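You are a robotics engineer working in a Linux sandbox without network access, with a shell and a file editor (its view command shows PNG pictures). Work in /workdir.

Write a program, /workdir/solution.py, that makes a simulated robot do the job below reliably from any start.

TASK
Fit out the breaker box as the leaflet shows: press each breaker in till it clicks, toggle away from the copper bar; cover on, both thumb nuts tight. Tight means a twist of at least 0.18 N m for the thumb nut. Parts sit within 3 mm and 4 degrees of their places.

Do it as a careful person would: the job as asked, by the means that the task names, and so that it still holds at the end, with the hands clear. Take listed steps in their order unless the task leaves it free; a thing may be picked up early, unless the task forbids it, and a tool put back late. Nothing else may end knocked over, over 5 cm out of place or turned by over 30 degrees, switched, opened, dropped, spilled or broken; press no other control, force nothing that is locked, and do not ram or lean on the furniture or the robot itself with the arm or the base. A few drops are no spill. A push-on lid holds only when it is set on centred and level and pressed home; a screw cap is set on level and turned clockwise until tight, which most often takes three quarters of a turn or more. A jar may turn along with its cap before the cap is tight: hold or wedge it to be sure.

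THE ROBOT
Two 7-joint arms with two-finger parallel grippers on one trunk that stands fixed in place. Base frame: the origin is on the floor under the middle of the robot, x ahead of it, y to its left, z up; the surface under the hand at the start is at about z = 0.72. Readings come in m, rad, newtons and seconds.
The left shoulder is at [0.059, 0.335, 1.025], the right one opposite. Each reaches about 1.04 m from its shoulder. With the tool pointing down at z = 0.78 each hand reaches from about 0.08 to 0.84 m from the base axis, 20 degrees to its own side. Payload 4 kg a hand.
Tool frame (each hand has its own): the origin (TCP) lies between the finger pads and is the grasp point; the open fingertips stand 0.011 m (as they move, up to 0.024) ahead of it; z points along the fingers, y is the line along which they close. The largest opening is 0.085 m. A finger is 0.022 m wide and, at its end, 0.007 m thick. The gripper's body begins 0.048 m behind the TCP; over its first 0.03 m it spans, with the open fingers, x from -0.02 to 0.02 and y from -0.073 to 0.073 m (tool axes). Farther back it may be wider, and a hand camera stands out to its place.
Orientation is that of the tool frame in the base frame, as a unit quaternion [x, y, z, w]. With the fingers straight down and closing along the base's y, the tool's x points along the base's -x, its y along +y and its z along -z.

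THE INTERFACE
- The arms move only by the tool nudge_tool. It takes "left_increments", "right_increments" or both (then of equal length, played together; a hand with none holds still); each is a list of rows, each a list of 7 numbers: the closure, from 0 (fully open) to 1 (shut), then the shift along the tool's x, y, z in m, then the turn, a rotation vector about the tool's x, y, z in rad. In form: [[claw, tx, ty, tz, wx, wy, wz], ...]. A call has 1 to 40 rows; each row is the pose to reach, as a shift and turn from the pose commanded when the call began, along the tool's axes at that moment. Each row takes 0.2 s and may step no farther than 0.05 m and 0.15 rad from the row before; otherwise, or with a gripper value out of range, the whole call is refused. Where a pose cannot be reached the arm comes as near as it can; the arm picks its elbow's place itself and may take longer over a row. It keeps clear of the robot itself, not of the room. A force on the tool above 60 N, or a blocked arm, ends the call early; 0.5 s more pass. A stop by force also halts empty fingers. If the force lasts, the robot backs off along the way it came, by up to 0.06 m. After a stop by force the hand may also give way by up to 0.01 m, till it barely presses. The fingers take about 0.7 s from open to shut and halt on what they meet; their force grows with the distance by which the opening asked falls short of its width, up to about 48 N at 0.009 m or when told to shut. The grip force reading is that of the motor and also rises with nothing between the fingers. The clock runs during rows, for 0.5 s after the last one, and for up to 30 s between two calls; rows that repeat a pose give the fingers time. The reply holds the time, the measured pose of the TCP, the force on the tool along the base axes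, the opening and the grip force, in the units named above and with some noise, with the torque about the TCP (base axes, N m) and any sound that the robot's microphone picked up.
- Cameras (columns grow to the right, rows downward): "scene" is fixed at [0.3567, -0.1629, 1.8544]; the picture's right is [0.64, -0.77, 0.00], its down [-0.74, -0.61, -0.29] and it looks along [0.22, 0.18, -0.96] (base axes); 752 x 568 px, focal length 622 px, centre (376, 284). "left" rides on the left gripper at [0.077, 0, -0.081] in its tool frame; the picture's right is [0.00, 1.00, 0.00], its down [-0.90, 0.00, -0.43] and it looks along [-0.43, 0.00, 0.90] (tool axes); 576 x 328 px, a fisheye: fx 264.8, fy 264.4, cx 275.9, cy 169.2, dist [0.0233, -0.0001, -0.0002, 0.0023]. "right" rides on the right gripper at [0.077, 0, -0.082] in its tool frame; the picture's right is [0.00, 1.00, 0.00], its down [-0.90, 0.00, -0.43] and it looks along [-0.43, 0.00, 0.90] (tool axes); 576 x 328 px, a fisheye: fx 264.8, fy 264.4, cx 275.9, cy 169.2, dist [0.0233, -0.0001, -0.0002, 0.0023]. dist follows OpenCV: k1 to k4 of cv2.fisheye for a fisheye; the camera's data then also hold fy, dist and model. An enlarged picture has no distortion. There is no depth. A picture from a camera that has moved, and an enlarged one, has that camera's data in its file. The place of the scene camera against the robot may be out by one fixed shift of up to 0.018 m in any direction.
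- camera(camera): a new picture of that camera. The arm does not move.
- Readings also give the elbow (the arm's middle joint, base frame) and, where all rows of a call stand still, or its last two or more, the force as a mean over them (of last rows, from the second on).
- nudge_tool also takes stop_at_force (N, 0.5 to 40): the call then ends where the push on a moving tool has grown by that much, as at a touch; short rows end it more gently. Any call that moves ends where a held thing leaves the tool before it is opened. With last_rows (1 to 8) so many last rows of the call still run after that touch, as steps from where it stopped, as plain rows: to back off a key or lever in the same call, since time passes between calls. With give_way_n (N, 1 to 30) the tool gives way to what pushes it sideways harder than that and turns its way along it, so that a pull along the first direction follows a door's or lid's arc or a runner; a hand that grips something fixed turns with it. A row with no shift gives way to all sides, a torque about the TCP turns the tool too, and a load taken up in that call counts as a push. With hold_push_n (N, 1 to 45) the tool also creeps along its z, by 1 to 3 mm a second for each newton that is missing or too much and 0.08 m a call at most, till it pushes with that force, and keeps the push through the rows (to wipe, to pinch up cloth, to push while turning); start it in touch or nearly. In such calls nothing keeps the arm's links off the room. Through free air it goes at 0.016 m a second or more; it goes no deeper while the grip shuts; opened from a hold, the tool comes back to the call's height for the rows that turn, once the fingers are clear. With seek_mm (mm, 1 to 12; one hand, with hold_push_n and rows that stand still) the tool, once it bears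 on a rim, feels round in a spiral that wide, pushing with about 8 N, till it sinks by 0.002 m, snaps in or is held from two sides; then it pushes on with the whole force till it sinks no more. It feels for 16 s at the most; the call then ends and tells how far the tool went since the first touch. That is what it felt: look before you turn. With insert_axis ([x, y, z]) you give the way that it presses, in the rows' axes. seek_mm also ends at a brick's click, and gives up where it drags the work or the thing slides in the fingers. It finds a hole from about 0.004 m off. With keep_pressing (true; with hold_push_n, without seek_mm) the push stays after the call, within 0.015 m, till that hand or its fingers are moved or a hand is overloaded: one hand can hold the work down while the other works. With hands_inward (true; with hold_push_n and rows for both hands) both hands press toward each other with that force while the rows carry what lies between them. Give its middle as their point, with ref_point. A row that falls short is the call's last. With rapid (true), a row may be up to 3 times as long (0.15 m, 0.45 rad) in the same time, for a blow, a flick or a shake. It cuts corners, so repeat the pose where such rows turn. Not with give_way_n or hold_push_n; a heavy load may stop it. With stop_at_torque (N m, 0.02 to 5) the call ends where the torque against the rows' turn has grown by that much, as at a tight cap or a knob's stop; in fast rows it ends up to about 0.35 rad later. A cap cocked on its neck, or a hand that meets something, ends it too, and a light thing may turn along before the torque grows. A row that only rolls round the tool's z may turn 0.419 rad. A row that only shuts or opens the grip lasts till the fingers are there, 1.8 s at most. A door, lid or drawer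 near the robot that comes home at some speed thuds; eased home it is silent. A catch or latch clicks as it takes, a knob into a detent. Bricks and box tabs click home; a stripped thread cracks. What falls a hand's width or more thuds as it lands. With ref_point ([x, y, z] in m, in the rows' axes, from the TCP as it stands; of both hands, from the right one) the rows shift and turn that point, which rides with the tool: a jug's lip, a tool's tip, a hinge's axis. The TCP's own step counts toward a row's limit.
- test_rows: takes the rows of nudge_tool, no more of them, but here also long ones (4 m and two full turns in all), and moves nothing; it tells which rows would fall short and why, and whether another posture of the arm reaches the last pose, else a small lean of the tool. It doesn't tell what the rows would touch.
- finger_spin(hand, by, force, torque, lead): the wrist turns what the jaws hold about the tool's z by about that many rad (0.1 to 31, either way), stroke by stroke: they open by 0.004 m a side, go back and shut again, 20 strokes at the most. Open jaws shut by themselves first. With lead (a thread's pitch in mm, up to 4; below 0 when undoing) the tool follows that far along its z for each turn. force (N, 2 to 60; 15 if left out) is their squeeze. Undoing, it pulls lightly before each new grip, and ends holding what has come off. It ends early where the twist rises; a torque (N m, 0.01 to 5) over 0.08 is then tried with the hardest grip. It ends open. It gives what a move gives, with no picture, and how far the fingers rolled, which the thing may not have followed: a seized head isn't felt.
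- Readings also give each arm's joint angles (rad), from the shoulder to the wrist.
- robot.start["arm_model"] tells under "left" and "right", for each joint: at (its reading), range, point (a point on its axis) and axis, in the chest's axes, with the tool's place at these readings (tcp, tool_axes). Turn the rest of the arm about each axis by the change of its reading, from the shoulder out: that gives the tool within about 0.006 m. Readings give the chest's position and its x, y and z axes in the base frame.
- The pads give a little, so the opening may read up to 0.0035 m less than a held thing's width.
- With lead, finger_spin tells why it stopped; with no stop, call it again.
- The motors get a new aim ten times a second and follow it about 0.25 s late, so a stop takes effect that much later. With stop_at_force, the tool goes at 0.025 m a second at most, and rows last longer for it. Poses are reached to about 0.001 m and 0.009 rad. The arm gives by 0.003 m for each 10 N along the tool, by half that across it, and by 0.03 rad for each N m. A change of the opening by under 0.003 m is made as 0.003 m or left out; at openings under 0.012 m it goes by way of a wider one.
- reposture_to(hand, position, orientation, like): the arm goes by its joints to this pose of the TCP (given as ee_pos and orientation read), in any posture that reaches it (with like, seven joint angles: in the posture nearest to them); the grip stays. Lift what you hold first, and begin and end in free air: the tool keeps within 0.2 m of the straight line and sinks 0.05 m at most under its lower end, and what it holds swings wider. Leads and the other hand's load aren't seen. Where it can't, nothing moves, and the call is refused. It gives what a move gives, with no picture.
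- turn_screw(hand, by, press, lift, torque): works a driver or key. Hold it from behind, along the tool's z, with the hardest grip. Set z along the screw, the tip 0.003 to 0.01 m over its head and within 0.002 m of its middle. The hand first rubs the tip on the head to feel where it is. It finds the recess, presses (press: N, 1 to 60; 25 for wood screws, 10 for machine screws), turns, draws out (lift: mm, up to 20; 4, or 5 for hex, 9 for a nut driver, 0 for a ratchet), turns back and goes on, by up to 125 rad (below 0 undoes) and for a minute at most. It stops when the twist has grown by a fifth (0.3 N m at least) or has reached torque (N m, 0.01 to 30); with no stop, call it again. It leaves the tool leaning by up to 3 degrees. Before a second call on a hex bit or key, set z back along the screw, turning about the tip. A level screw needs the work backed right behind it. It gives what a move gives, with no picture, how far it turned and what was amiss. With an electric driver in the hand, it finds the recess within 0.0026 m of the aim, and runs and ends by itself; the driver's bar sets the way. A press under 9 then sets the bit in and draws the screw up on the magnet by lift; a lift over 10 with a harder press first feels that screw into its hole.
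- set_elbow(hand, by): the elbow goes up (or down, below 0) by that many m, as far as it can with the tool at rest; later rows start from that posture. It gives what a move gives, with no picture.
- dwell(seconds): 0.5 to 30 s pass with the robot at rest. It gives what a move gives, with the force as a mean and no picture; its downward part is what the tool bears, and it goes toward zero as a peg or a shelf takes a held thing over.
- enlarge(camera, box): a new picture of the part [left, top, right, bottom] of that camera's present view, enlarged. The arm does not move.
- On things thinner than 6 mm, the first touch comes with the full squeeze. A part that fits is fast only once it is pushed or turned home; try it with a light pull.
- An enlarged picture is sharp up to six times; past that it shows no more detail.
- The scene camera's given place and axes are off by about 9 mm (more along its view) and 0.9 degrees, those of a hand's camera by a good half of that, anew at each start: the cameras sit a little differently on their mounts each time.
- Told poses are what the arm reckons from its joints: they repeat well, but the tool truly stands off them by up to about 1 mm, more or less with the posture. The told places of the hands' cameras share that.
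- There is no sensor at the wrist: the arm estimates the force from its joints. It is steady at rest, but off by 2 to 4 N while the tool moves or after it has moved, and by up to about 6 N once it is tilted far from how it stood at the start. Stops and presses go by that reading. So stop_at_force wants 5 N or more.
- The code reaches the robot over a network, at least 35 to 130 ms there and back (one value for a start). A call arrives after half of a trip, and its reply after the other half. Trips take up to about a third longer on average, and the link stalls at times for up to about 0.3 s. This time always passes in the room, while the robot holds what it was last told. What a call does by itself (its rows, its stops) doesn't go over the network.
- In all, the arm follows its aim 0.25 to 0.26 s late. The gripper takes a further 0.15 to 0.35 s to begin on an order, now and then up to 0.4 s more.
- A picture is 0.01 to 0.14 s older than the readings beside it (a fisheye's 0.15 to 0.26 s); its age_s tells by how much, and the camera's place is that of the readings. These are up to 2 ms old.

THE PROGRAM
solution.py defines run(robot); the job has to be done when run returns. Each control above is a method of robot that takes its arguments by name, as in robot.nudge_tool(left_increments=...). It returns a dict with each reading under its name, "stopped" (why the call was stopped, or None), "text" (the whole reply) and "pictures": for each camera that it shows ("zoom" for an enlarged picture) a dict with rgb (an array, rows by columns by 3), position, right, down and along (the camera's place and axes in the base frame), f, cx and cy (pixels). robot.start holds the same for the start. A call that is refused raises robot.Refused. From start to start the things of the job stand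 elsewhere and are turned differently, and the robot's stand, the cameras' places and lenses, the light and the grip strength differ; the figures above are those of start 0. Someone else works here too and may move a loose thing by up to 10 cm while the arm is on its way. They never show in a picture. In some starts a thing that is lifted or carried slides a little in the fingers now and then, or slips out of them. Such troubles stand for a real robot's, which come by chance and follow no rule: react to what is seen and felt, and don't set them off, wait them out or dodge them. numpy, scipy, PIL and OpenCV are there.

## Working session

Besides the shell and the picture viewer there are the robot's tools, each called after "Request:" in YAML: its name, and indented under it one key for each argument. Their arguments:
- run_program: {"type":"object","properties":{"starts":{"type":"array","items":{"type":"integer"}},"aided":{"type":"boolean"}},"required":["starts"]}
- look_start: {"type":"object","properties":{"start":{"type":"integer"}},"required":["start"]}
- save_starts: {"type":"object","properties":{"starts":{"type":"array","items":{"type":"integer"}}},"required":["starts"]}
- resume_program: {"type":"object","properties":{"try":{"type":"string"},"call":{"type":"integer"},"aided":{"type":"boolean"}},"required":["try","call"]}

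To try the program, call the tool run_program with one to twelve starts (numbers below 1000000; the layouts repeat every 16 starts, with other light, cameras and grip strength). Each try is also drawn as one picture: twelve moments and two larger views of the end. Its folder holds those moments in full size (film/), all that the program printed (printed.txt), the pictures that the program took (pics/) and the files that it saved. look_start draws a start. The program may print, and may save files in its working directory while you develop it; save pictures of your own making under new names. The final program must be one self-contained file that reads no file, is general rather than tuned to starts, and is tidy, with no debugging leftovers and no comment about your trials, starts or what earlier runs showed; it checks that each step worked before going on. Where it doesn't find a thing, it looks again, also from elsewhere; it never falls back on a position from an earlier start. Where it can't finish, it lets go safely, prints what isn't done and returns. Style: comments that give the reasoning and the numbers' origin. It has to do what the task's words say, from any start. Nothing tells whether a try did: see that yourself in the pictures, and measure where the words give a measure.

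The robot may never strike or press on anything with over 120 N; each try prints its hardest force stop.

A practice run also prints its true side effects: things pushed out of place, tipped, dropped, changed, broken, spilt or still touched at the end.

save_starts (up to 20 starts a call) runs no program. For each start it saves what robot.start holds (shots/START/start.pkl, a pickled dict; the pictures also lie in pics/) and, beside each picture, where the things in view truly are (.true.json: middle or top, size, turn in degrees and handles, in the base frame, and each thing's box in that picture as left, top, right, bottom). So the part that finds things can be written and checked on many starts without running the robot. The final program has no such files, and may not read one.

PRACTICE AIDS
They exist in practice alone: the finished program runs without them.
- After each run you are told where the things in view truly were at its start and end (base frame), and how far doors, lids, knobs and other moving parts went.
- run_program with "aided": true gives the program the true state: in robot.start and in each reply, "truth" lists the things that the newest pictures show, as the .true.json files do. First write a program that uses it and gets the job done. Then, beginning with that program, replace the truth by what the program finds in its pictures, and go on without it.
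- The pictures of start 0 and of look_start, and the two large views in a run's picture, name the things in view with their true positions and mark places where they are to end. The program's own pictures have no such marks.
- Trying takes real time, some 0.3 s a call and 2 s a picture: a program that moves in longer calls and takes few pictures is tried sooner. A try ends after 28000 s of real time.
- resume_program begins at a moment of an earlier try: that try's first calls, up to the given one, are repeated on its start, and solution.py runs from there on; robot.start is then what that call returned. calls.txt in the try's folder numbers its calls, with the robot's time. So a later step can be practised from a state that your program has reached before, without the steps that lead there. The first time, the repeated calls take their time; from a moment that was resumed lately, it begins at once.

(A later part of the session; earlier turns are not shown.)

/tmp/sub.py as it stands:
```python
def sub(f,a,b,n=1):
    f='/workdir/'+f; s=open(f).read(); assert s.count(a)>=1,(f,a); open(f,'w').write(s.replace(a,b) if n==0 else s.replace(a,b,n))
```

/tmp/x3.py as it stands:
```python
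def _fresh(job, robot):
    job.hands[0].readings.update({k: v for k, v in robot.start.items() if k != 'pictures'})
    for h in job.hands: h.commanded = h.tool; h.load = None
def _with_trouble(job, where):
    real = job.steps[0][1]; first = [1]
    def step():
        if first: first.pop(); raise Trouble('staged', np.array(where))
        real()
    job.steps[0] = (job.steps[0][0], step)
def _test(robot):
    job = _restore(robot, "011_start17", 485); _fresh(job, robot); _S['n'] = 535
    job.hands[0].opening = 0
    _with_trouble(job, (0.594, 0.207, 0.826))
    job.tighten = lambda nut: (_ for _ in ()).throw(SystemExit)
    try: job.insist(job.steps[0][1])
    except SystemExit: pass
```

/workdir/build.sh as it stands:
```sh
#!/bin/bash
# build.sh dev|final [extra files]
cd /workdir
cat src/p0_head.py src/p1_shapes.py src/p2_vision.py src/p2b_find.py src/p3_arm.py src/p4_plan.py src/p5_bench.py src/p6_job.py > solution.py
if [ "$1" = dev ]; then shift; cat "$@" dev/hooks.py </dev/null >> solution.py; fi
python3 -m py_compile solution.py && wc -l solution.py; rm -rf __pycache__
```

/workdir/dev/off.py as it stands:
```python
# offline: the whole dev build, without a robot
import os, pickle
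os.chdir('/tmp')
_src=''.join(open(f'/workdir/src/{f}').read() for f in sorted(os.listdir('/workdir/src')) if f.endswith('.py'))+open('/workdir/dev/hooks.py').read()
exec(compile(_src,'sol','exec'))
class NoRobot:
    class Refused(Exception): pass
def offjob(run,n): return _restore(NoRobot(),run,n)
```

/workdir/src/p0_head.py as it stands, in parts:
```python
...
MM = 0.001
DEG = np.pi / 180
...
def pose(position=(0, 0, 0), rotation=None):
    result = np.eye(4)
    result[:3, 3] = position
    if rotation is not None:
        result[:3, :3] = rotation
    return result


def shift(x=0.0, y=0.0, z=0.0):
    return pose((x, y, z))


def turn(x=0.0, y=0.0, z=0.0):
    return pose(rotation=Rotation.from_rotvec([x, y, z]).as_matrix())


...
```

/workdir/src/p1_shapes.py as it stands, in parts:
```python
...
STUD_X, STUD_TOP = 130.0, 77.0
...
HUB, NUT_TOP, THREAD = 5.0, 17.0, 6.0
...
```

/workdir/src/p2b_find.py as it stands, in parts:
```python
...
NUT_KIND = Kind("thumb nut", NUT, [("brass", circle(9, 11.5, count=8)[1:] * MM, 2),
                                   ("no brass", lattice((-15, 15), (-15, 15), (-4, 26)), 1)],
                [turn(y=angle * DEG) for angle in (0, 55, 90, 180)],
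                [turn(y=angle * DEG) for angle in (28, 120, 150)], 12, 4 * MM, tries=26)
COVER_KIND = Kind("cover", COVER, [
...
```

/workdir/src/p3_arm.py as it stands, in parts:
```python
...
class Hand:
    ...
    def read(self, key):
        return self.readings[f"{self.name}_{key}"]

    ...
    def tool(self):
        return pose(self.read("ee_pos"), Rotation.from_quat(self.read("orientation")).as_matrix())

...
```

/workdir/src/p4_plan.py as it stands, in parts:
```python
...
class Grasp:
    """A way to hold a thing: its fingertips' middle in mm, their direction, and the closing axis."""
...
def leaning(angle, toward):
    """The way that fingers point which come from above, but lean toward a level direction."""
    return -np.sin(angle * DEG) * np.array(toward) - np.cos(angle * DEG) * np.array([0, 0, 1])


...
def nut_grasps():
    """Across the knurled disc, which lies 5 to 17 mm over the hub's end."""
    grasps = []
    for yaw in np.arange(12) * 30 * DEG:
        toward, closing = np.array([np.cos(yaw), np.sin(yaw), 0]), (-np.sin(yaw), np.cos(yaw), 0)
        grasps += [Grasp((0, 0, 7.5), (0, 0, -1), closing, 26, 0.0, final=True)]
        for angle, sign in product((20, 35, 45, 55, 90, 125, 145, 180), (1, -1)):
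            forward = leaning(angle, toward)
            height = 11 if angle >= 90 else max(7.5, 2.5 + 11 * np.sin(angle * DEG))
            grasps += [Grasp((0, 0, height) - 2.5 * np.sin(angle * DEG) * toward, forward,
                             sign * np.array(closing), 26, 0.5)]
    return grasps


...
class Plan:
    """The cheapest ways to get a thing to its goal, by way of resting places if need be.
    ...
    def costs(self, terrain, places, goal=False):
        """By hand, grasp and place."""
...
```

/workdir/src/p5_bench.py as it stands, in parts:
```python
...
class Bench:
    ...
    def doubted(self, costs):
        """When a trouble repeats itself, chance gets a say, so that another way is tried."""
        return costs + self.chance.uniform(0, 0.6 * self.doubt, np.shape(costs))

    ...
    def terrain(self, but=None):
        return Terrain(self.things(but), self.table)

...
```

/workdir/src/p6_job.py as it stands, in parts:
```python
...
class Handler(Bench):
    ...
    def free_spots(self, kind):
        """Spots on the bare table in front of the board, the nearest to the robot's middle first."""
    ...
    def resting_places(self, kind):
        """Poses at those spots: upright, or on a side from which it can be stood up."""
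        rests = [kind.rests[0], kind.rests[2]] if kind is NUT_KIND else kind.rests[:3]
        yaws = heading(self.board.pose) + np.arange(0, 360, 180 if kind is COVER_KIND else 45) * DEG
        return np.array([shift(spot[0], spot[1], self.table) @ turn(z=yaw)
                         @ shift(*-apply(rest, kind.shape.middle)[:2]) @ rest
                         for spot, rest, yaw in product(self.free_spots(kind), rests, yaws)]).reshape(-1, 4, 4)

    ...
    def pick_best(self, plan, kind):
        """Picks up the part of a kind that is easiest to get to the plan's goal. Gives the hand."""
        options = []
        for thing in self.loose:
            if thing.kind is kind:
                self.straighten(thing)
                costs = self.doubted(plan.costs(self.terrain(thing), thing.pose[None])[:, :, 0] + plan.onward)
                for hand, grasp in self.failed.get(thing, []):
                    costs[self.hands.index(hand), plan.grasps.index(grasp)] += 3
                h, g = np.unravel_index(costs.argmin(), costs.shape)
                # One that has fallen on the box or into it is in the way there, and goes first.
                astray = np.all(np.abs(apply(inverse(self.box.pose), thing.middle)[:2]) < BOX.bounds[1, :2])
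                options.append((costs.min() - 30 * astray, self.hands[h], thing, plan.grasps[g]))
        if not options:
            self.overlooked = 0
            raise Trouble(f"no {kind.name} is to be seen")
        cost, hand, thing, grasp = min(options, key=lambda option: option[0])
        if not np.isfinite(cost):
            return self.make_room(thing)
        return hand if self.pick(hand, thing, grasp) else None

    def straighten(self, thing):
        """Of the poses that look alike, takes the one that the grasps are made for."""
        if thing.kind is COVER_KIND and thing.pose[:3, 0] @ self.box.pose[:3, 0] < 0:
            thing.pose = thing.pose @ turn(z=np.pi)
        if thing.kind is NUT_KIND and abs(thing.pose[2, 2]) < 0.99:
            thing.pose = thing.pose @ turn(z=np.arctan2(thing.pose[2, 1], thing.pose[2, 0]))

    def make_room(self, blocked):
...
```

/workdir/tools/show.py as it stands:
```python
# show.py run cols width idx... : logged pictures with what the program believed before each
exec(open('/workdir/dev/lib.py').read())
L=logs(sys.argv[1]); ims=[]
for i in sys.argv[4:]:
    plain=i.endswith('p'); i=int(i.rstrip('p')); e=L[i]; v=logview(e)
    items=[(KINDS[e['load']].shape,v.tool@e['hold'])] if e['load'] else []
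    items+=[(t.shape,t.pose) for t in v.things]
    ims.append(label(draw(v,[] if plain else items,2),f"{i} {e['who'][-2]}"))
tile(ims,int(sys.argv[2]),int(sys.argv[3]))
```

```bash
cd /workdir && cat runs/017_start17/log.txt | cut -c1-210 | tail -n +22; python3 tools/show.py 017_start17 4 350 0 1 4 13 14 15 19 20
```

```text
 1181.2 #563 pic 10 l look_at look_round
 1181.2  confirm thumb nut False 0.1 2 [0.1, 0.1] [ 0.  0.  0.  0. -0. -0.]
 1181.2  confirm thumb nut True 0.67 57 [0.67, 0.71] [-0.6 -0.6  0.1 -2.2  3.6  6.2]
 1181.2 STOCK {'fallen': True} [('thu', [732, -75, 741], 0), ('thu', [621, 204, 815], 90)] missing []
 1181.2 SNAP 563 the left thumb nut
 1181.2 START_NUT 10.1
 1181.2 PICK left thumb nut [732.3 -75.  740.6] tilt 0 width 26 final False fwd [ 0.3 -0.  -0.9] tooltilt 20
 1189.8 #565 pic 11 l pick g
 1189.8  confirm thumb nut True 0.97 46 [0.97, 0.97] [ 0.9  2.3 -0.2  0.   0.   0. ]
 1194.1 #567 nudge_ l {'stop_at_force': 8} p [717.9 -71.2 785.7] F [ 0.4  1.  -1.1] w 39.6  
 1195.9 #568 nudge_ l {'stop_at_force': 8} p [725.9 -71.1 762.1] F [ 2.3  1.1 -0.4] w 39.6  
 1199.9 #570 nudge_ l {'stop_at_force': 20} p [726.1 -71.  797.4] F [ 0.6 -0.9 -0.4] w 26.4  
 1199.9 #571 pic 12 l check_hold g
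 1199.9  hold True 0.98 0.98 1 [ 0.3 -0.  -0.3  0.   0.2  0. ]
 1199.9 SET_ASIDE 13.1
 1207.8 #574 pic 13 l check_hold g
 1207.8  hold True 0.99 0.99 1 [-0.5 -0.   0.7  0.   2.5  0. ]
 1209.8 #575 nudge_ l {'stop_at_force': 6} p [389.9 -80.2 751.2] F [-0.3  1.9  4.5] w 26.0  
 1209.8  lower -> 1.7 in box [ 161.  -210.6  -11.8   -0.3   -0.1  -89.1]
 1213.6 PICK left thumb nut [384.3 -80.5 728.4] tilt 0 width 26 final True fwd [ 0.  0. -1.] tooltilt 0
 1222.9 #580 pic 14 l pick g
 1222.9  confirm thumb nut True 0.97 64 [0.98, 0.97] [ 2.9  1.3  0.1 -0.  -0.   0.1]
 1226.9 #582 nudge_ l {'stop_at_force': 8} p [381.7 -80.8 776.5] F [1.7 0.8 1.1] w 39.9  
 1228.7 #583 nudge_ l {'stop_at_force': 8} p [382.  -80.3 752.2] F [-0.1  1.1  2.3] w 39.9  
 1232.5 #585 nudge_ l {'stop_at_force': 20} p [381.8 -81.  786.6] F [1.3 1.5 0.1] w 26.0  
 1232.5 #586 pic 15 l check_hold g
 1232.5  hold True 1.0 1.0 1 [-0.4 -0.   0.4 -0.   0.2 -0. ]
 1236.5 #588 pic 16 l aim g
 1236.5  hold True 1.0 1.0 1 [-0.5 -0.   0.6 -0.  -0.3  0. ]
 1236.5  box True 0.83 0.83 5 [0.6 0.3 0.  0.4]
 1236.5 SNAP 588 fetched
 1237.8 #589 nudge_ l {'stop_at_force': 20} p [595.7 208.7 859.2] F [-0.1  1.1  0.1] w 26.0  
 1237.8  lower -> -0.1 in box [-130.8   -0.6   94.9   -0.2    0.2    0.1]
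 1237.8 #590 pic 17 l aim g
 1237.8  hold True 0.99 0.99 1 [-0.4 -0.   0.4 -0.  -0.2 -0. ]
 1237.8  box True 0.82 0.82 5 [ 0.3  0.2  0.  -0.1]
 1239.4 #591 nudge_ l {'stop_at_force': 10} p [596.2 208.  847.7] F [-1.1  0.6  4.4] w 26.0  
 1239.4  lower -> 1.6 in box [-130.4   -0.2   83.6    0.4    0.     0.2]
 1240.5 #592 nudge_ l {'stop_at_force': 6} p [596.7 208.5 847.2] F [-0.6  1.2  1.6] w 26.0  row 1 (left hand): TOUCH
 1241.7 #593 nudge_ l {'stop_at_force': 6} p [596.8 207.7 847. ] F [0.4 1.6 2.9] w 26.0  row 2 (left hand): TOUCH
 1242.7 #594 nudge_ l {'stop_at_force': 6} p [597.1 207.7 847. ] F [0.5 1.9 1.7] w 26.0  row 1 (left hand): TOUCH
 1242.7  lower -> 11.9 in box [-130.     0.7   82.9    0.4   -0.1    0.3]
 1244.5 #595 nudge_ l {'hold_push_n': 6} p [597.1 207.7 846.8] F [-0.8  2.9  5.1] w 26.0  
 1248.3 #596 nudge_ l {'hold_push_n': 6} p [597.5 207.2 841.9] F [0.6 1.9 2. ] w 26.0  
 1250.5 #597 nudge_ l {'hold_push_n': 1} p [596.9 208.5 842.4] F [-1.4  3.8  1.4] w 26.0  
 1251.9  FAST False
 1253.2 #599 nudge_ l {'stop_at_force': 20} p [596.8 207.1 858.9] F [0.8 2.2 0. ] w 26.0  
 1257.0 #600 nudge_ l {'stop_at_force': 20} p [596.5 206.4 859.1] F [0.5 1.4 1. ] w 26.0  
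 1257.0  lower -> -0.0 in box [-128.6    0.1   95.     0.3   -0.4   -0.3]
 1257.0 #601 pic 18 l aim g
 1257.0  hold True 1.0 1.0 1 [-0.7 -0.   5.6 -0.  -0.1 -0. ]
 1257.0  box True 0.8 0.8 5 [-0.5 -0.5  0.  -0.1]
 1257.0 TROUBLE in start_nut ('the thumb nut has slid in the fingers',) False
 1257.0 FREE_HANDS 16.7
 1260.5 #602 nudge_ l {'stop_at_force': 20} p [596.5 206.2 920.4] F [0.4 2.3 0. ] w 26.0  
 1260.5 #603 pic 19 l check_hold g
 1260.5  hold True 1.0 1.0 1 [-1.1 -0.1  6.4  0.  -0.2 -0. ]
 1260.5 SET_ASIDE 16.7
 1270.5 #607 pic 20 l check_hold g
 1270.5  hold True 1.0 1.0 1 [-1.2 -0.1  6.6  0.  -0.2 -0. ]
 1272.6 #608 nudge_ l {'stop_at_force': 6} p [383.1 -80.8 758.3] F [-0.4  1.2  4.5] w 26.0  
 1272.6  lower -> 1.5 in box [ 160.3 -209.7  -12.    -0.1   -0.    90.2]
 1276.0 TAKE_STOCK 16.9
 1276.0 SNAP 610 the left thumb nut
 1276.0 START_NUT 16.9
 1276.0 PICK left thumb nut [384.3 -80.5 728.4] tilt 0 width 26 final True fwd [ 0.  0. -1.] tooltilt 0
 1279.9 #612 pic 21 l pick g
 1279.9  confirm thumb nut True 0.96 62 [0.97, 0.96] [-0.9 -0.5  0.1 -0.   0.  -0.2]
 1284.3 #614 nudge_ l {'stop_at_force': 8} p [383.7 -81.5 776.9] F [-0.3  0.7  2.3] w 40.5  
 1286.2 #615 nudge_ l {'stop_at_force': 8} p [384.  -81.1 752.1] F [-0.6  1.6  1.2] w 40.5  
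 1290.2 #617 nudge_ l {'stop_at_force': 20} p [384.  -80.9 787. ] F [-0.9  1.5 -0.2] w 26.0  
 1290.2 #618 pic 22 l check_hold g
 1290.2  hold True 1.0 1.0 1 [-0.2 -0.   0.4  0.   0.  -0. ]
 1300.0 #622 pic 23 l aim g
 1300.0  hold True 1.0 1.0 1 [-0.3 -0.   0.6  0.  -0.2  0. ]
 1300.0  box True 0.8 0.8 5 [0.3 0.3 0.  0.2]
 1300.0 SNAP 622 fetched
 1301.3 #623 nudge_ l {'stop_at_force': 20} p [596.  208.1 859.2] F [0.7 2.3 0.1] w 26.0  
 1301.3  lower -> -0.1 in box [-130.5   -0.2   94.9    0.2    0.1   -0.2]
 1301.3 #624 pic 24 l aim g
 1301.3  hold True 1.0 1.0 1 [-0.1 -0.   0.3  0.  -0.5  0. ]
 1301.3  box True 0.82 0.82 5 [-0.   0.   0.  -0.1]
 1302.9 #625 nudge_ l {'stop_at_force': 10} p [596.2 207.7 847.2] F [0.  1.5 5.4] w 26.0  
 1302.9  lower -> 1.2 in box [-130.2   -0.4   83.2   -0.1   -0.1    0.3]
 1303.9 #626 nudge_ l {'stop_at_force': 6} p [596.3 207.8 847.1] F [-0.4  0.7  3.1] w 26.0  row 1 (left hand): TOUCH
 1305.0 #627 nudge_ l {'stop_at_force': 6} p [596.7 207.9 847.2] F [1.  0.7 1.7] w 26.0  row 1 (left hand): TOUCH
 1306.1 #628 nudge_ l {'stop_at_force': 6} p [596.2 208.  847.2] F [-0.3  1.2  2. ] w 26.0  row 1 (left hand): TOUCH
 1306.1  lower -> 12.2 in box [-130.5   -0.3   83.2    0.1   -0.1    0.3]
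 1307.9 #629 nudge_ l {'hold_push_n': 6} p [596.3 207.9 847.2] F [-1.4  1.5  4.8] w 26.0  
 1311.7 #630 nudge_ l {'hold_push_n': 6} p [596.  209.1 839.9] F [-1.5  2.1  4.8] w 26.0  
 1313.9 #631 nudge_ l {'hold_push_n': 1} p [596.1 209.1 839.9] F [-1.4  3.6 -0.3] w 26.0  
 1316.5  FAST True
 1322.7 #637 pic 25 l look_at look_round
 1325.2 #639 pic 26 l look_at look_round
 1325.2  box True 0.89 0.89 5 [-1.5 -1.5 -0.  -0. ]
 1325.2  ON STUD [1.0, 0.98, 1.0] [ 0.8  0.2  6.1 -0.   0.  -0. ]
 1325.2 END cpu 20.758762041
```

View /tmp/m.png

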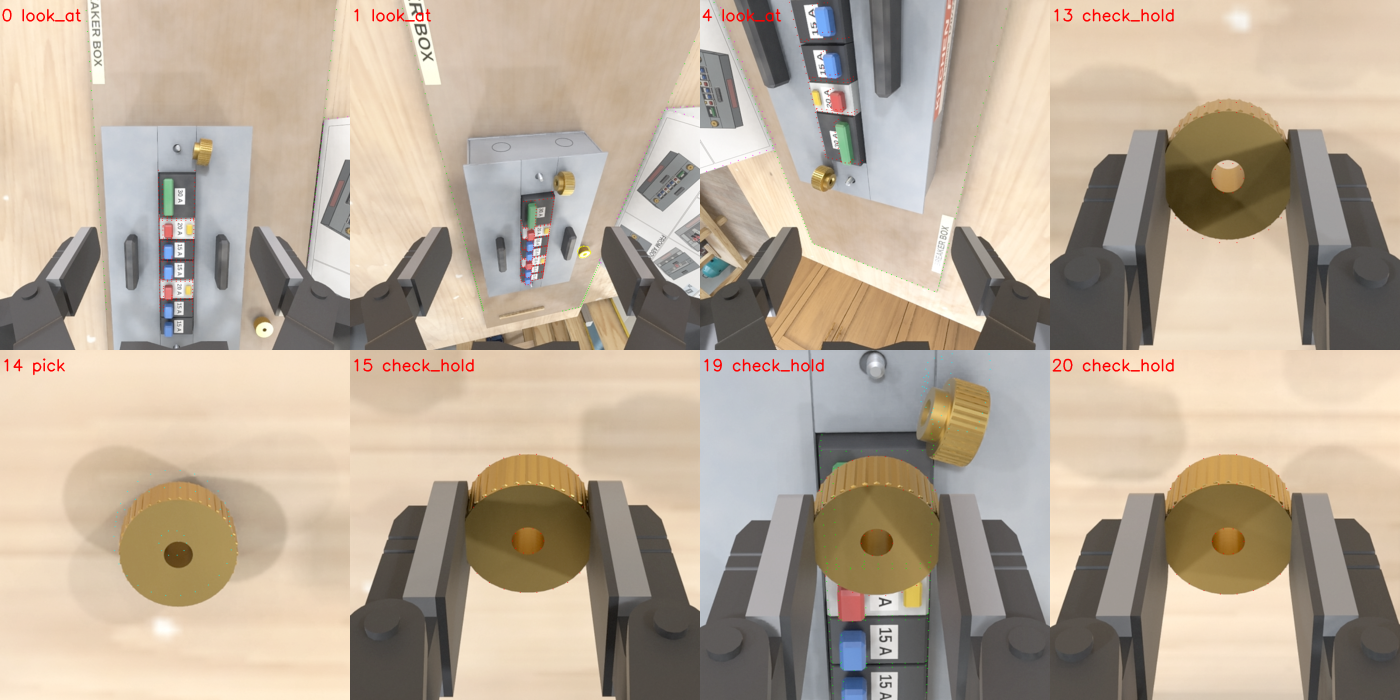

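```bash
cd /workdir && cat > /tmp/t10.py <<'E'
exec(open('/workdir/dev/off.py').read())
job=offjob('017_start17',563)
top=shift(-STUD_X*MM,0,STUD_TOP*MM)
t0=time.time(); plan=Plan(job.hands,job.terrain(),NUT_KIND,job.box.pose@top,job.resting_places(NUT_KIND)); print('plan s',time.time()-t0,len(plan.places),len(plan.grasps))
print(plan.value.round(1).reshape(-1)[1:].reshape(-1,8))
def rate(th):
    job.straighten(th); c=plan.costs(job.terrain(th),th.pose[None])[:,:,0]; a=c+plan.onward; h,g=np.unravel_index(a.argmin(),a.shape)
    return np.isfinite(c).sum(), round(a.min(),1), h, plan.grasps[g].width, plan.grasps[g].tool[:3,2].round(2)
for th in job.loose: print(th.middle*1e3,rate(th))
th=job.loose[0]; keep=th.pose.copy()
for x,y in ((0.73,-0.07),(0.8,-0.38),(0.4,-0.1)):
  for r in range(4):
    o=[]
    for yaw in range(0,360,45):
        th.pose=shift(x,y,0.732)@turn(z=yaw*DEG)@NUT_KIND.rests[r]; o.append(float(rate(th)[1]))
    print(x,y,r,o)
E
python3 /tmp/t10.py
```

```text
plan s 2.1840438842773438 49 204
[[ 4.3  4.3  4.3  4.3  4.3  4.3  4.3  4.3]
 [ 9.9  8.8 13.6 10.4  9.   9.  13.7 13.6]
 [ 4.1  4.1  4.1  4.1  4.1  4.1  4.1  4.1]
 [13.5  8.7 13.5 10.   8.9  9.  13.5 13.5]
 [ 4.1  4.1  4.1  4.1  4.1  4.1  4.1  4.1]
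 [13.5  8.8  8.7 10.1  8.8  9.7 13.5 13.5]]
[732.3 -75.  740.6] (np.int64(20), np.float64(4.9), np.int64(0), 26, array([ 0.3, -0. , -0.9]))
[620.9 203.9 814.9] (np.int64(1), np.float64(inf), np.int64(0), 26, array([ 0.,  0., -1.]))
0.73 -0.07 0 [5.1, 5.2, 5.1, 5.2, 5.1, 5.2, 5.1, 5.2]
0.73 -0.07 1 [5.5, 5.9, inf, 7.8, 4.8, 5.2, 4.9, 4.8]
0.73 -0.07 2 [inf, inf, inf, inf, inf, inf, 5.0, inf]
0.73 -0.07 3 [inf, inf, inf, inf, inf, inf, inf, inf]
0.8 -0.38 0 [4.7, 4.7, 4.7, 4.7, 4.7, 4.7, 4.7, 4.7]
0.8 -0.38 1 [inf, 5.0, 5.1, 4.7, 4.8, 4.7, 4.9, 5.0]
0.8 -0.38 2 [inf, inf, inf, 5.2, inf, 5.0, inf, inf]
0.8 -0.38 3 [inf, inf, inf, inf, inf, inf, inf, inf]
0.4 -0.1 0 [0.1, 0.1, 0.1, 0.1, 0.1, 0.1, 0.1, 0.1]
0.4 -0.1 1 [4.7, 4.7, 4.7, 4.8, 4.9, 4.8, 4.7, 4.7]
0.4 -0.1 2 [4.8, 6.6, 4.9, 5.0, inf, inf, 4.8, 4.7]
0.4 -0.1 3 [11.6, inf, 9.8, 10.0, inf, inf, inf, 9.6]
```

```bash
cd /workdir && cat > /tmp/e3.py <<'E'
exec(open('/tmp/sub.py').read())
sub('src/p2b_find.py','''                [turn(y=angle * DEG) for angle in (0, 55, 90, 180)],
                [turn(y=angle * DEG) for angle in (28, 120, 150)], 12, 4 * MM, tries=26)''',
'''                [turn(y=-angle * DEG) for angle in (0, 90, 180, 55)],
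                [turn(y=-angle * DEG) for angle in (28, 120, 150)], 12, 4 * MM, tries=26)''')
sub('src/p6_job.py','''        """Poses at those spots: upright, or on a side from which it can be stood up."""
        rests = [kind.rests[0], kind.rests[2]] if kind is NUT_KIND else kind.rests[:3]
''','''        """Poses at those spots: upright, or in one of two ways from which it can be stood up."""
''')
sub('src/p6_job.py','product(self.free_spots(kind), rests, yaws)','product(self.free_spots(kind), kind.rests[:3], yaws)')
sub('src/p6_job.py','''        if thing.kind is NUT_KIND and abs(thing.pose[2, 2]) < 0.99:
            thing.pose = thing.pose @ turn(z=np.arctan2(thing.pose[2, 1], thing.pose[2, 0]))
''','''        if thing.kind is NUT_KIND:         # its x points up, or else toward the robot
            x, y, _ = thing.pose[2, :3] if abs(thing.pose[2, 2]) < 0.99 else -thing.pose[0, :3]
            thing.pose = thing.pose @ turn(z=np.arctan2(y, x))
''')
sub('src/p4_plan.py','''    """Across the knurled disc, which lies 5 to 17 mm over the hub's end."""
    grasps = []
''','''    """Across the knurled disc, which lies 5 to 17 mm over the hub's end; on its side, also by its faces."""
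    grasps = [Grasp((0, 0, NUT_TOP / 2) + 2.5 * forward, forward, (0, 0, sign), NUT_TOP, 1.0)
              for angle, sign in product(np.arange(-45, 46, 15) * DEG, (1, -1))
              for forward in [np.array([-np.cos(angle), np.sin(angle), 0])]]
''')
sub('src/p4_plan.py','(20, 35, 45, 55, 90, 125, 145, 180)','(20, 35, 45, 55, 70, 90, 110, 125, 135, 145, 160)')
E
python3 /tmp/e3.py; python3 /tmp/t10.py
```

```text
plan s 3.3566179275512695 73 290
[[ 4.3  4.3  4.3  4.3  4.3  4.3  4.3  4.3]
 [ 9.   9.  13.6 13.6  9.9  8.8 13.4 10.4]
 [ inf  inf  inf  inf  inf  inf  inf  inf]
 [ 4.1  4.1  4.1  4.1  4.1  4.1  4.1  4.1]
 [ 8.9  9.  13.5 13.5 13.5  8.7 13.4 10. ]
 [ inf  inf  inf  inf  inf  inf  inf  inf]
 [ 4.1  4.1  4.1  4.1  4.1  4.1  4.1  4.1]
 [ 8.8  9.7 13.5 13.5 13.5  8.8  8.7 10.1]
 [ inf  inf  inf  inf  inf  inf  inf  inf]]
[732.3 -75.  740.6] (np.int64(20), np.float64(4.9), np.int64(0), 26, array([-0.3, -0. , -0.9]))
[620.9 203.9 814.9] (np.int64(19), np.float64(9.4), np.int64(0), 26, array([-1., -0., -0.]))
0.73 -0.07 0 [5.1, 5.1, 5.1, 5.1, 5.1, 5.1, 5.1, 5.1]
0.73 -0.07 1 [10.4, 11.1, 5.0, 11.6, 9.8, inf, 10.0, 12.7]
0.73 -0.07 2 [inf, inf, inf, inf, inf, inf, inf, inf]
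0.73 -0.07 3 [4.8, 5.2, 4.9, 4.8, 5.5, 5.9, 10.2, 7.8]
0.8 -0.38 0 [4.7, 4.7, 4.7, 4.7, 4.7, 4.7, 4.7, 4.7]
0.8 -0.38 1 [9.9, 5.0, 10.0, 9.6, 9.8, 9.6, 10.7, 5.2]
0.8 -0.38 2 [inf, inf, inf, inf, inf, inf, inf, inf]
0.8 -0.38 3 [4.8, 4.7, 4.9, 5.0, 9.3, 5.0, 5.1, 4.7]
0.4 -0.1 0 [0.1, 0.1, 0.1, 0.1, 0.1, 0.1, 0.1, 0.1]
0.4 -0.1 1 [9.5, 9.5, 4.8, 4.7, 4.8, 6.6, 4.9, 5.0]
0.4 -0.1 2 [inf, inf, inf, inf, inf, inf, inf, inf]
0.4 -0.1 3 [4.9, 4.8, 4.7, 4.7, 4.7, 4.7, 4.7, 4.8]
```

```bash
cd /workdir && cat > /tmp/e4.py <<'E'
exec(open('/tmp/sub.py').read())
sub('src/p4_plan.py','''            forward = leaning(angle, toward)
            height = 11 if angle >= 90 else max(7.5, 2.5 + 11 * np.sin(angle * DEG))
            grasps += [Grasp((0, 0, height) - 2.5 * np.sin(angle * DEG) * toward, forward,
                             sign * np.array(closing), 26, 0.5)]
''','''            sin = np.sin(angle * DEG)
            clear = max(7.5, 2.5 + 11 * sin)
            height = clear if angle < 60 else 11 if angle < 120 else NUT_TOP - clear
            grasps += [Grasp((0, 0, height) - 4 * sin * toward, leaning(angle, toward),
                             sign * np.array(closing), 26, 0.5 + 0.5 * (angle > 120))]
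''')
E
python3 /tmp/e4.py; sed -i 's/range(0,360,45)/range(0,360,20)/; s/((0.73,-0.07),(0.8,-0.38),(0.4,-0.1))/((0.73,-0.07),(0.82,-0.35),(0.77,-0.21),(0.4,-0.1))/' /tmp/t10.py; python3 /tmp/t10.py
```

```text
plan s 4.05158257484436 73 290
[[ 4.3  4.3  4.3  4.3  4.3  4.3  4.3  4.3]
 [ 9.   9.  13.6 13.6  9.9  8.8 13.4 10.4]
 [14.4 14.4 19.4 19.4 16.9 14.2 19.2 15.3]
 [ 4.1  4.1  4.1  4.1  4.1  4.1  4.1  4.1]
 [ 8.9  9.  13.5 13.5 13.5  8.7 13.4 10.4]
 [14.3 14.5 19.4 19.3 19.3 14.2 19.2 15.3]
 [ 4.1  4.1  4.1  4.1  4.1  4.1  4.1  4.1]
 [ 8.8  9.7 13.5 13.5 13.5  8.8  8.7 10.1]
 [14.3 15.1 19.4 19.3 19.3 14.2 14.1 15.3]]
[732.3 -75.  740.6] (np.int64(20), np.float64(4.9), np.int64(0), 26, array([-0.3, -0. , -0.9]))
[620.9 203.9 814.9] (np.int64(19), np.float64(9.4), np.int64(0), 26, array([-1., -0., -0.]))
0.73 -0.07 0 [5.1, 5.1, 5.1, 5.1, 5.1, 5.1, 5.1, 5.1, 5.1, 5.1, 5.1, 5.1, 5.1, 5.1, 5.1, 5.1, 5.1, 5.1]
0.73 -0.07 1 [10.4, 10.8, 11.5, 10.4, 4.9, 5.4, 12.4, 10.1, 9.7, 9.8, 10.4, inf, 10.3, 9.9, 10.8, 12.2, 11.2, 10.6]
0.73 -0.07 2 [15.7, 15.7, 15.7, 15.7, 15.7, 15.7, 15.7, 15.7, 15.7, 15.7, 15.7, 15.7, 15.7, 15.7, 15.7, 15.7, 15.7, 15.7]
0.73 -0.07 3 [4.8, 5.4, 5.6, inf, 5.3, 5.1, 5.4, 5.0, 4.8, 5.9, 6.0, 6.3, inf, 12.0, 10.8, inf, 6.2, 5.2]
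0.82 -0.35 0 [4.7, 4.7, 4.7, 4.7, 4.7, 4.7, 4.7, 4.7, 4.7, 4.7, 4.7, 4.7, 4.7, 4.7, 4.7, 4.7, 4.7, 4.7]
0.82 -0.35 1 [9.8, 7.2, 5.2, 5.1, 10.0, 10.0, 10.1, 9.6, 9.7, 9.7, 9.7, 9.7, 10.0, 10.7, 10.7, 4.9, 5.2, 6.9]
0.82 -0.35 2 [15.3, 15.3, 15.3, 15.3, 15.3, 15.3, 15.3, 15.3, 15.3, 15.3, 15.3, 15.3, 15.3, 15.3, 15.3, 15.3, 15.3, 15.3]
0.82 -0.35 3 [4.9, 4.7, 4.7, 5.0, 5.3, 4.9, 4.8, 5.5, 9.4, 9.4, 9.4, 5.4, 5.0, 4.7, 5.5, 4.9, 4.7, 4.7]
0.77 -0.21 0 [4.7, 4.7, 4.7, 4.7, 4.7, 4.7, 4.7, 4.7, 4.7, 4.7, 4.7, 4.7, 4.7, 4.7, 4.7, 4.7, 4.7, 4.7]
0.77 -0.21 1 [5.7, 10.0, 9.7, 5.0, 5.0, 10.0, 9.7, 9.6, 9.6, 9.9, 9.9, 9.7, 9.6, 9.7, 6.3, 5.2, 5.1, 9.5]
0.77 -0.21 2 [11.6, 11.6, 11.6, 11.6, 11.6, 11.6, 11.6, 11.6, 11.6, 11.6, 11.6, 11.6, 11.6, 11.6, 11.6, 11.6, 11.6, 11.6]
0.77 -0.21 3 [1.0, 4.8, 4.8, 4.7, 4.8, 5.5, 5.2, 4.8, 5.0, 9.3, 9.3, 5.6, 5.0, 5.3, 1.4, 4.8, 4.7, 4.8]
0.4 -0.1 0 [0.1, 0.1, 0.1, 0.1, 0.1, 0.1, 0.1, 0.1, 0.1, 0.1, 0.1, 0.1, 0.1, 0.1, 0.1, 0.1, 0.1, 0.1]
0.4 -0.1 1 [9.5, 6.3, 9.5, 5.7, 5.1, 4.7, 4.8, 4.7, 4.7, 4.8, 9.4, 6.8, 5.3, 4.9, 4.9, 4.9, 5.0, 5.0]
0.4 -0.1 2 [15.4, 15.4, 15.4, 15.4, 15.4, 15.4, 15.4, 15.4, 15.4, 15.4, 15.4, 15.4, 15.4, 15.4, 15.4, 15.4, 15.4, 15.4]
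0.4 -0.1 3 [4.9, 4.9, 4.8, 4.8, 4.7, 4.7, 4.7, 4.7, 4.7, 4.7, 4.7, 4.7, 2.6, 4.7, 4.7, 4.8, 4.8, 4.9]
```

```bash
cd /workdir && cat > /tmp/e5.py <<'E'
exec(open('/tmp/sub.py').read())
sub('src/p6_job.py','''        options = []
        for thing in self.loose:
            if thing.kind is kind:
                self.straighten(thing)
                costs = self.doubted(plan.costs(self.terrain(thing), thing.pose[None])[:, :, 0] + plan.onward)
''','''        # A grasp that leads nowhere is the last resort: the part is then put down as it hangs.
        options, onward = [], np.minimum(plan.onward, 25)
        for thing in self.loose:
            if thing.kind is kind:
                self.straighten(thing)
                costs = self.doubted(plan.costs(self.terrain(thing), thing.pose[None])[:, :, 0] + onward)
''')
E
python3 /tmp/e5.py; ./build.sh dev /tmp/x3.py
```

```text
2008 solution.py
```

Request:
resume_program:
  try: "012_start17"
  call: 535
  aided: true

```text
start 17: the program ran to its end; ended at 1733 s after 305 calls; force stops 0; side effects: none; picture: runs/018_start17/film.png
truly, at the start (base frame, m): breaker cover middle [0.595, -0.26, 0.753], turned -90.0 degrees; double breaker middle [0.829, 0.3, 0.751], turned -5.0 degrees; ground-fault breaker middle [0.541, 0.533, 0.742], turned 90.0 degrees; single breaker middle [0.741, 0.49, 0.744], turned 162.0 degrees; single breaker middle [0.744, 0.289, 0.744], turned 122.0 degrees; ground-fault breaker middle [0.684, 0.404, 0.744], turned 92.0 degrees; single breaker middle [0.648, 0.327, 0.744], turned 128.0 degrees; single breaker middle [0.459, 0.257, 0.74], turned -180.0 degrees; thumb nut middle [0.734, -0.071, 0.74], turned -94.0 degrees; thumb nut middle [0.765, -0.21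, 0.74], turned 83.0 degrees; breaker box middle [0.595, 0.08, 0.771], turned -90.0 degrees; breaker box kit board middle [0.64, 0.04, 0.73], turned -90.0 degrees
truly, at the end (base frame, m): breaker cover middle [0.595, 0.08, 0.811], turned -90.0 degrees; double breaker middle [0.596, 0.157, 0.782], turned -90.0 degrees; ground-fault breaker middle [0.596, 0.043, 0.782], turned -90.0 degrees; single breaker middle [0.596, 0.017, 0.782], turned -91.0 degrees; single breaker middle [0.596, 0.068, 0.782], turned -90.0 degrees; ground-fault breaker middle [0.596, 0.119, 0.782], turned -90.0 degrees; single breaker middle [0.596, 0.094, 0.782], turned -90.0 degrees; single breaker middle [0.596, -0.008, 0.782], turned -90.0 degrees; thumb nut middle [0.596, 0.21, 0.815], turned 64.0 degrees; thumb nut middle [0.383, -0.08, 0.728], turned 117.0 degrees; breaker box middle [0.596, 0.081, 0.771], turned -90.0 degrees; breaker box kit board middle [0.64, 0.04, 0.73], turned -90.0 degrees; breaker box leaflet middle [0.902, 0.04, 0.853], turned -90.0 degrees
Trouble: staged.
Trouble: the thumb nut slipped in the left hand.
Trouble: the thumb nut does not take the thread.
Trouble: the thumb nut slipped in the left hand.
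Trouble: the thumb nut does not take the thread.
Trouble: the thumb nut does not take the thread.
```

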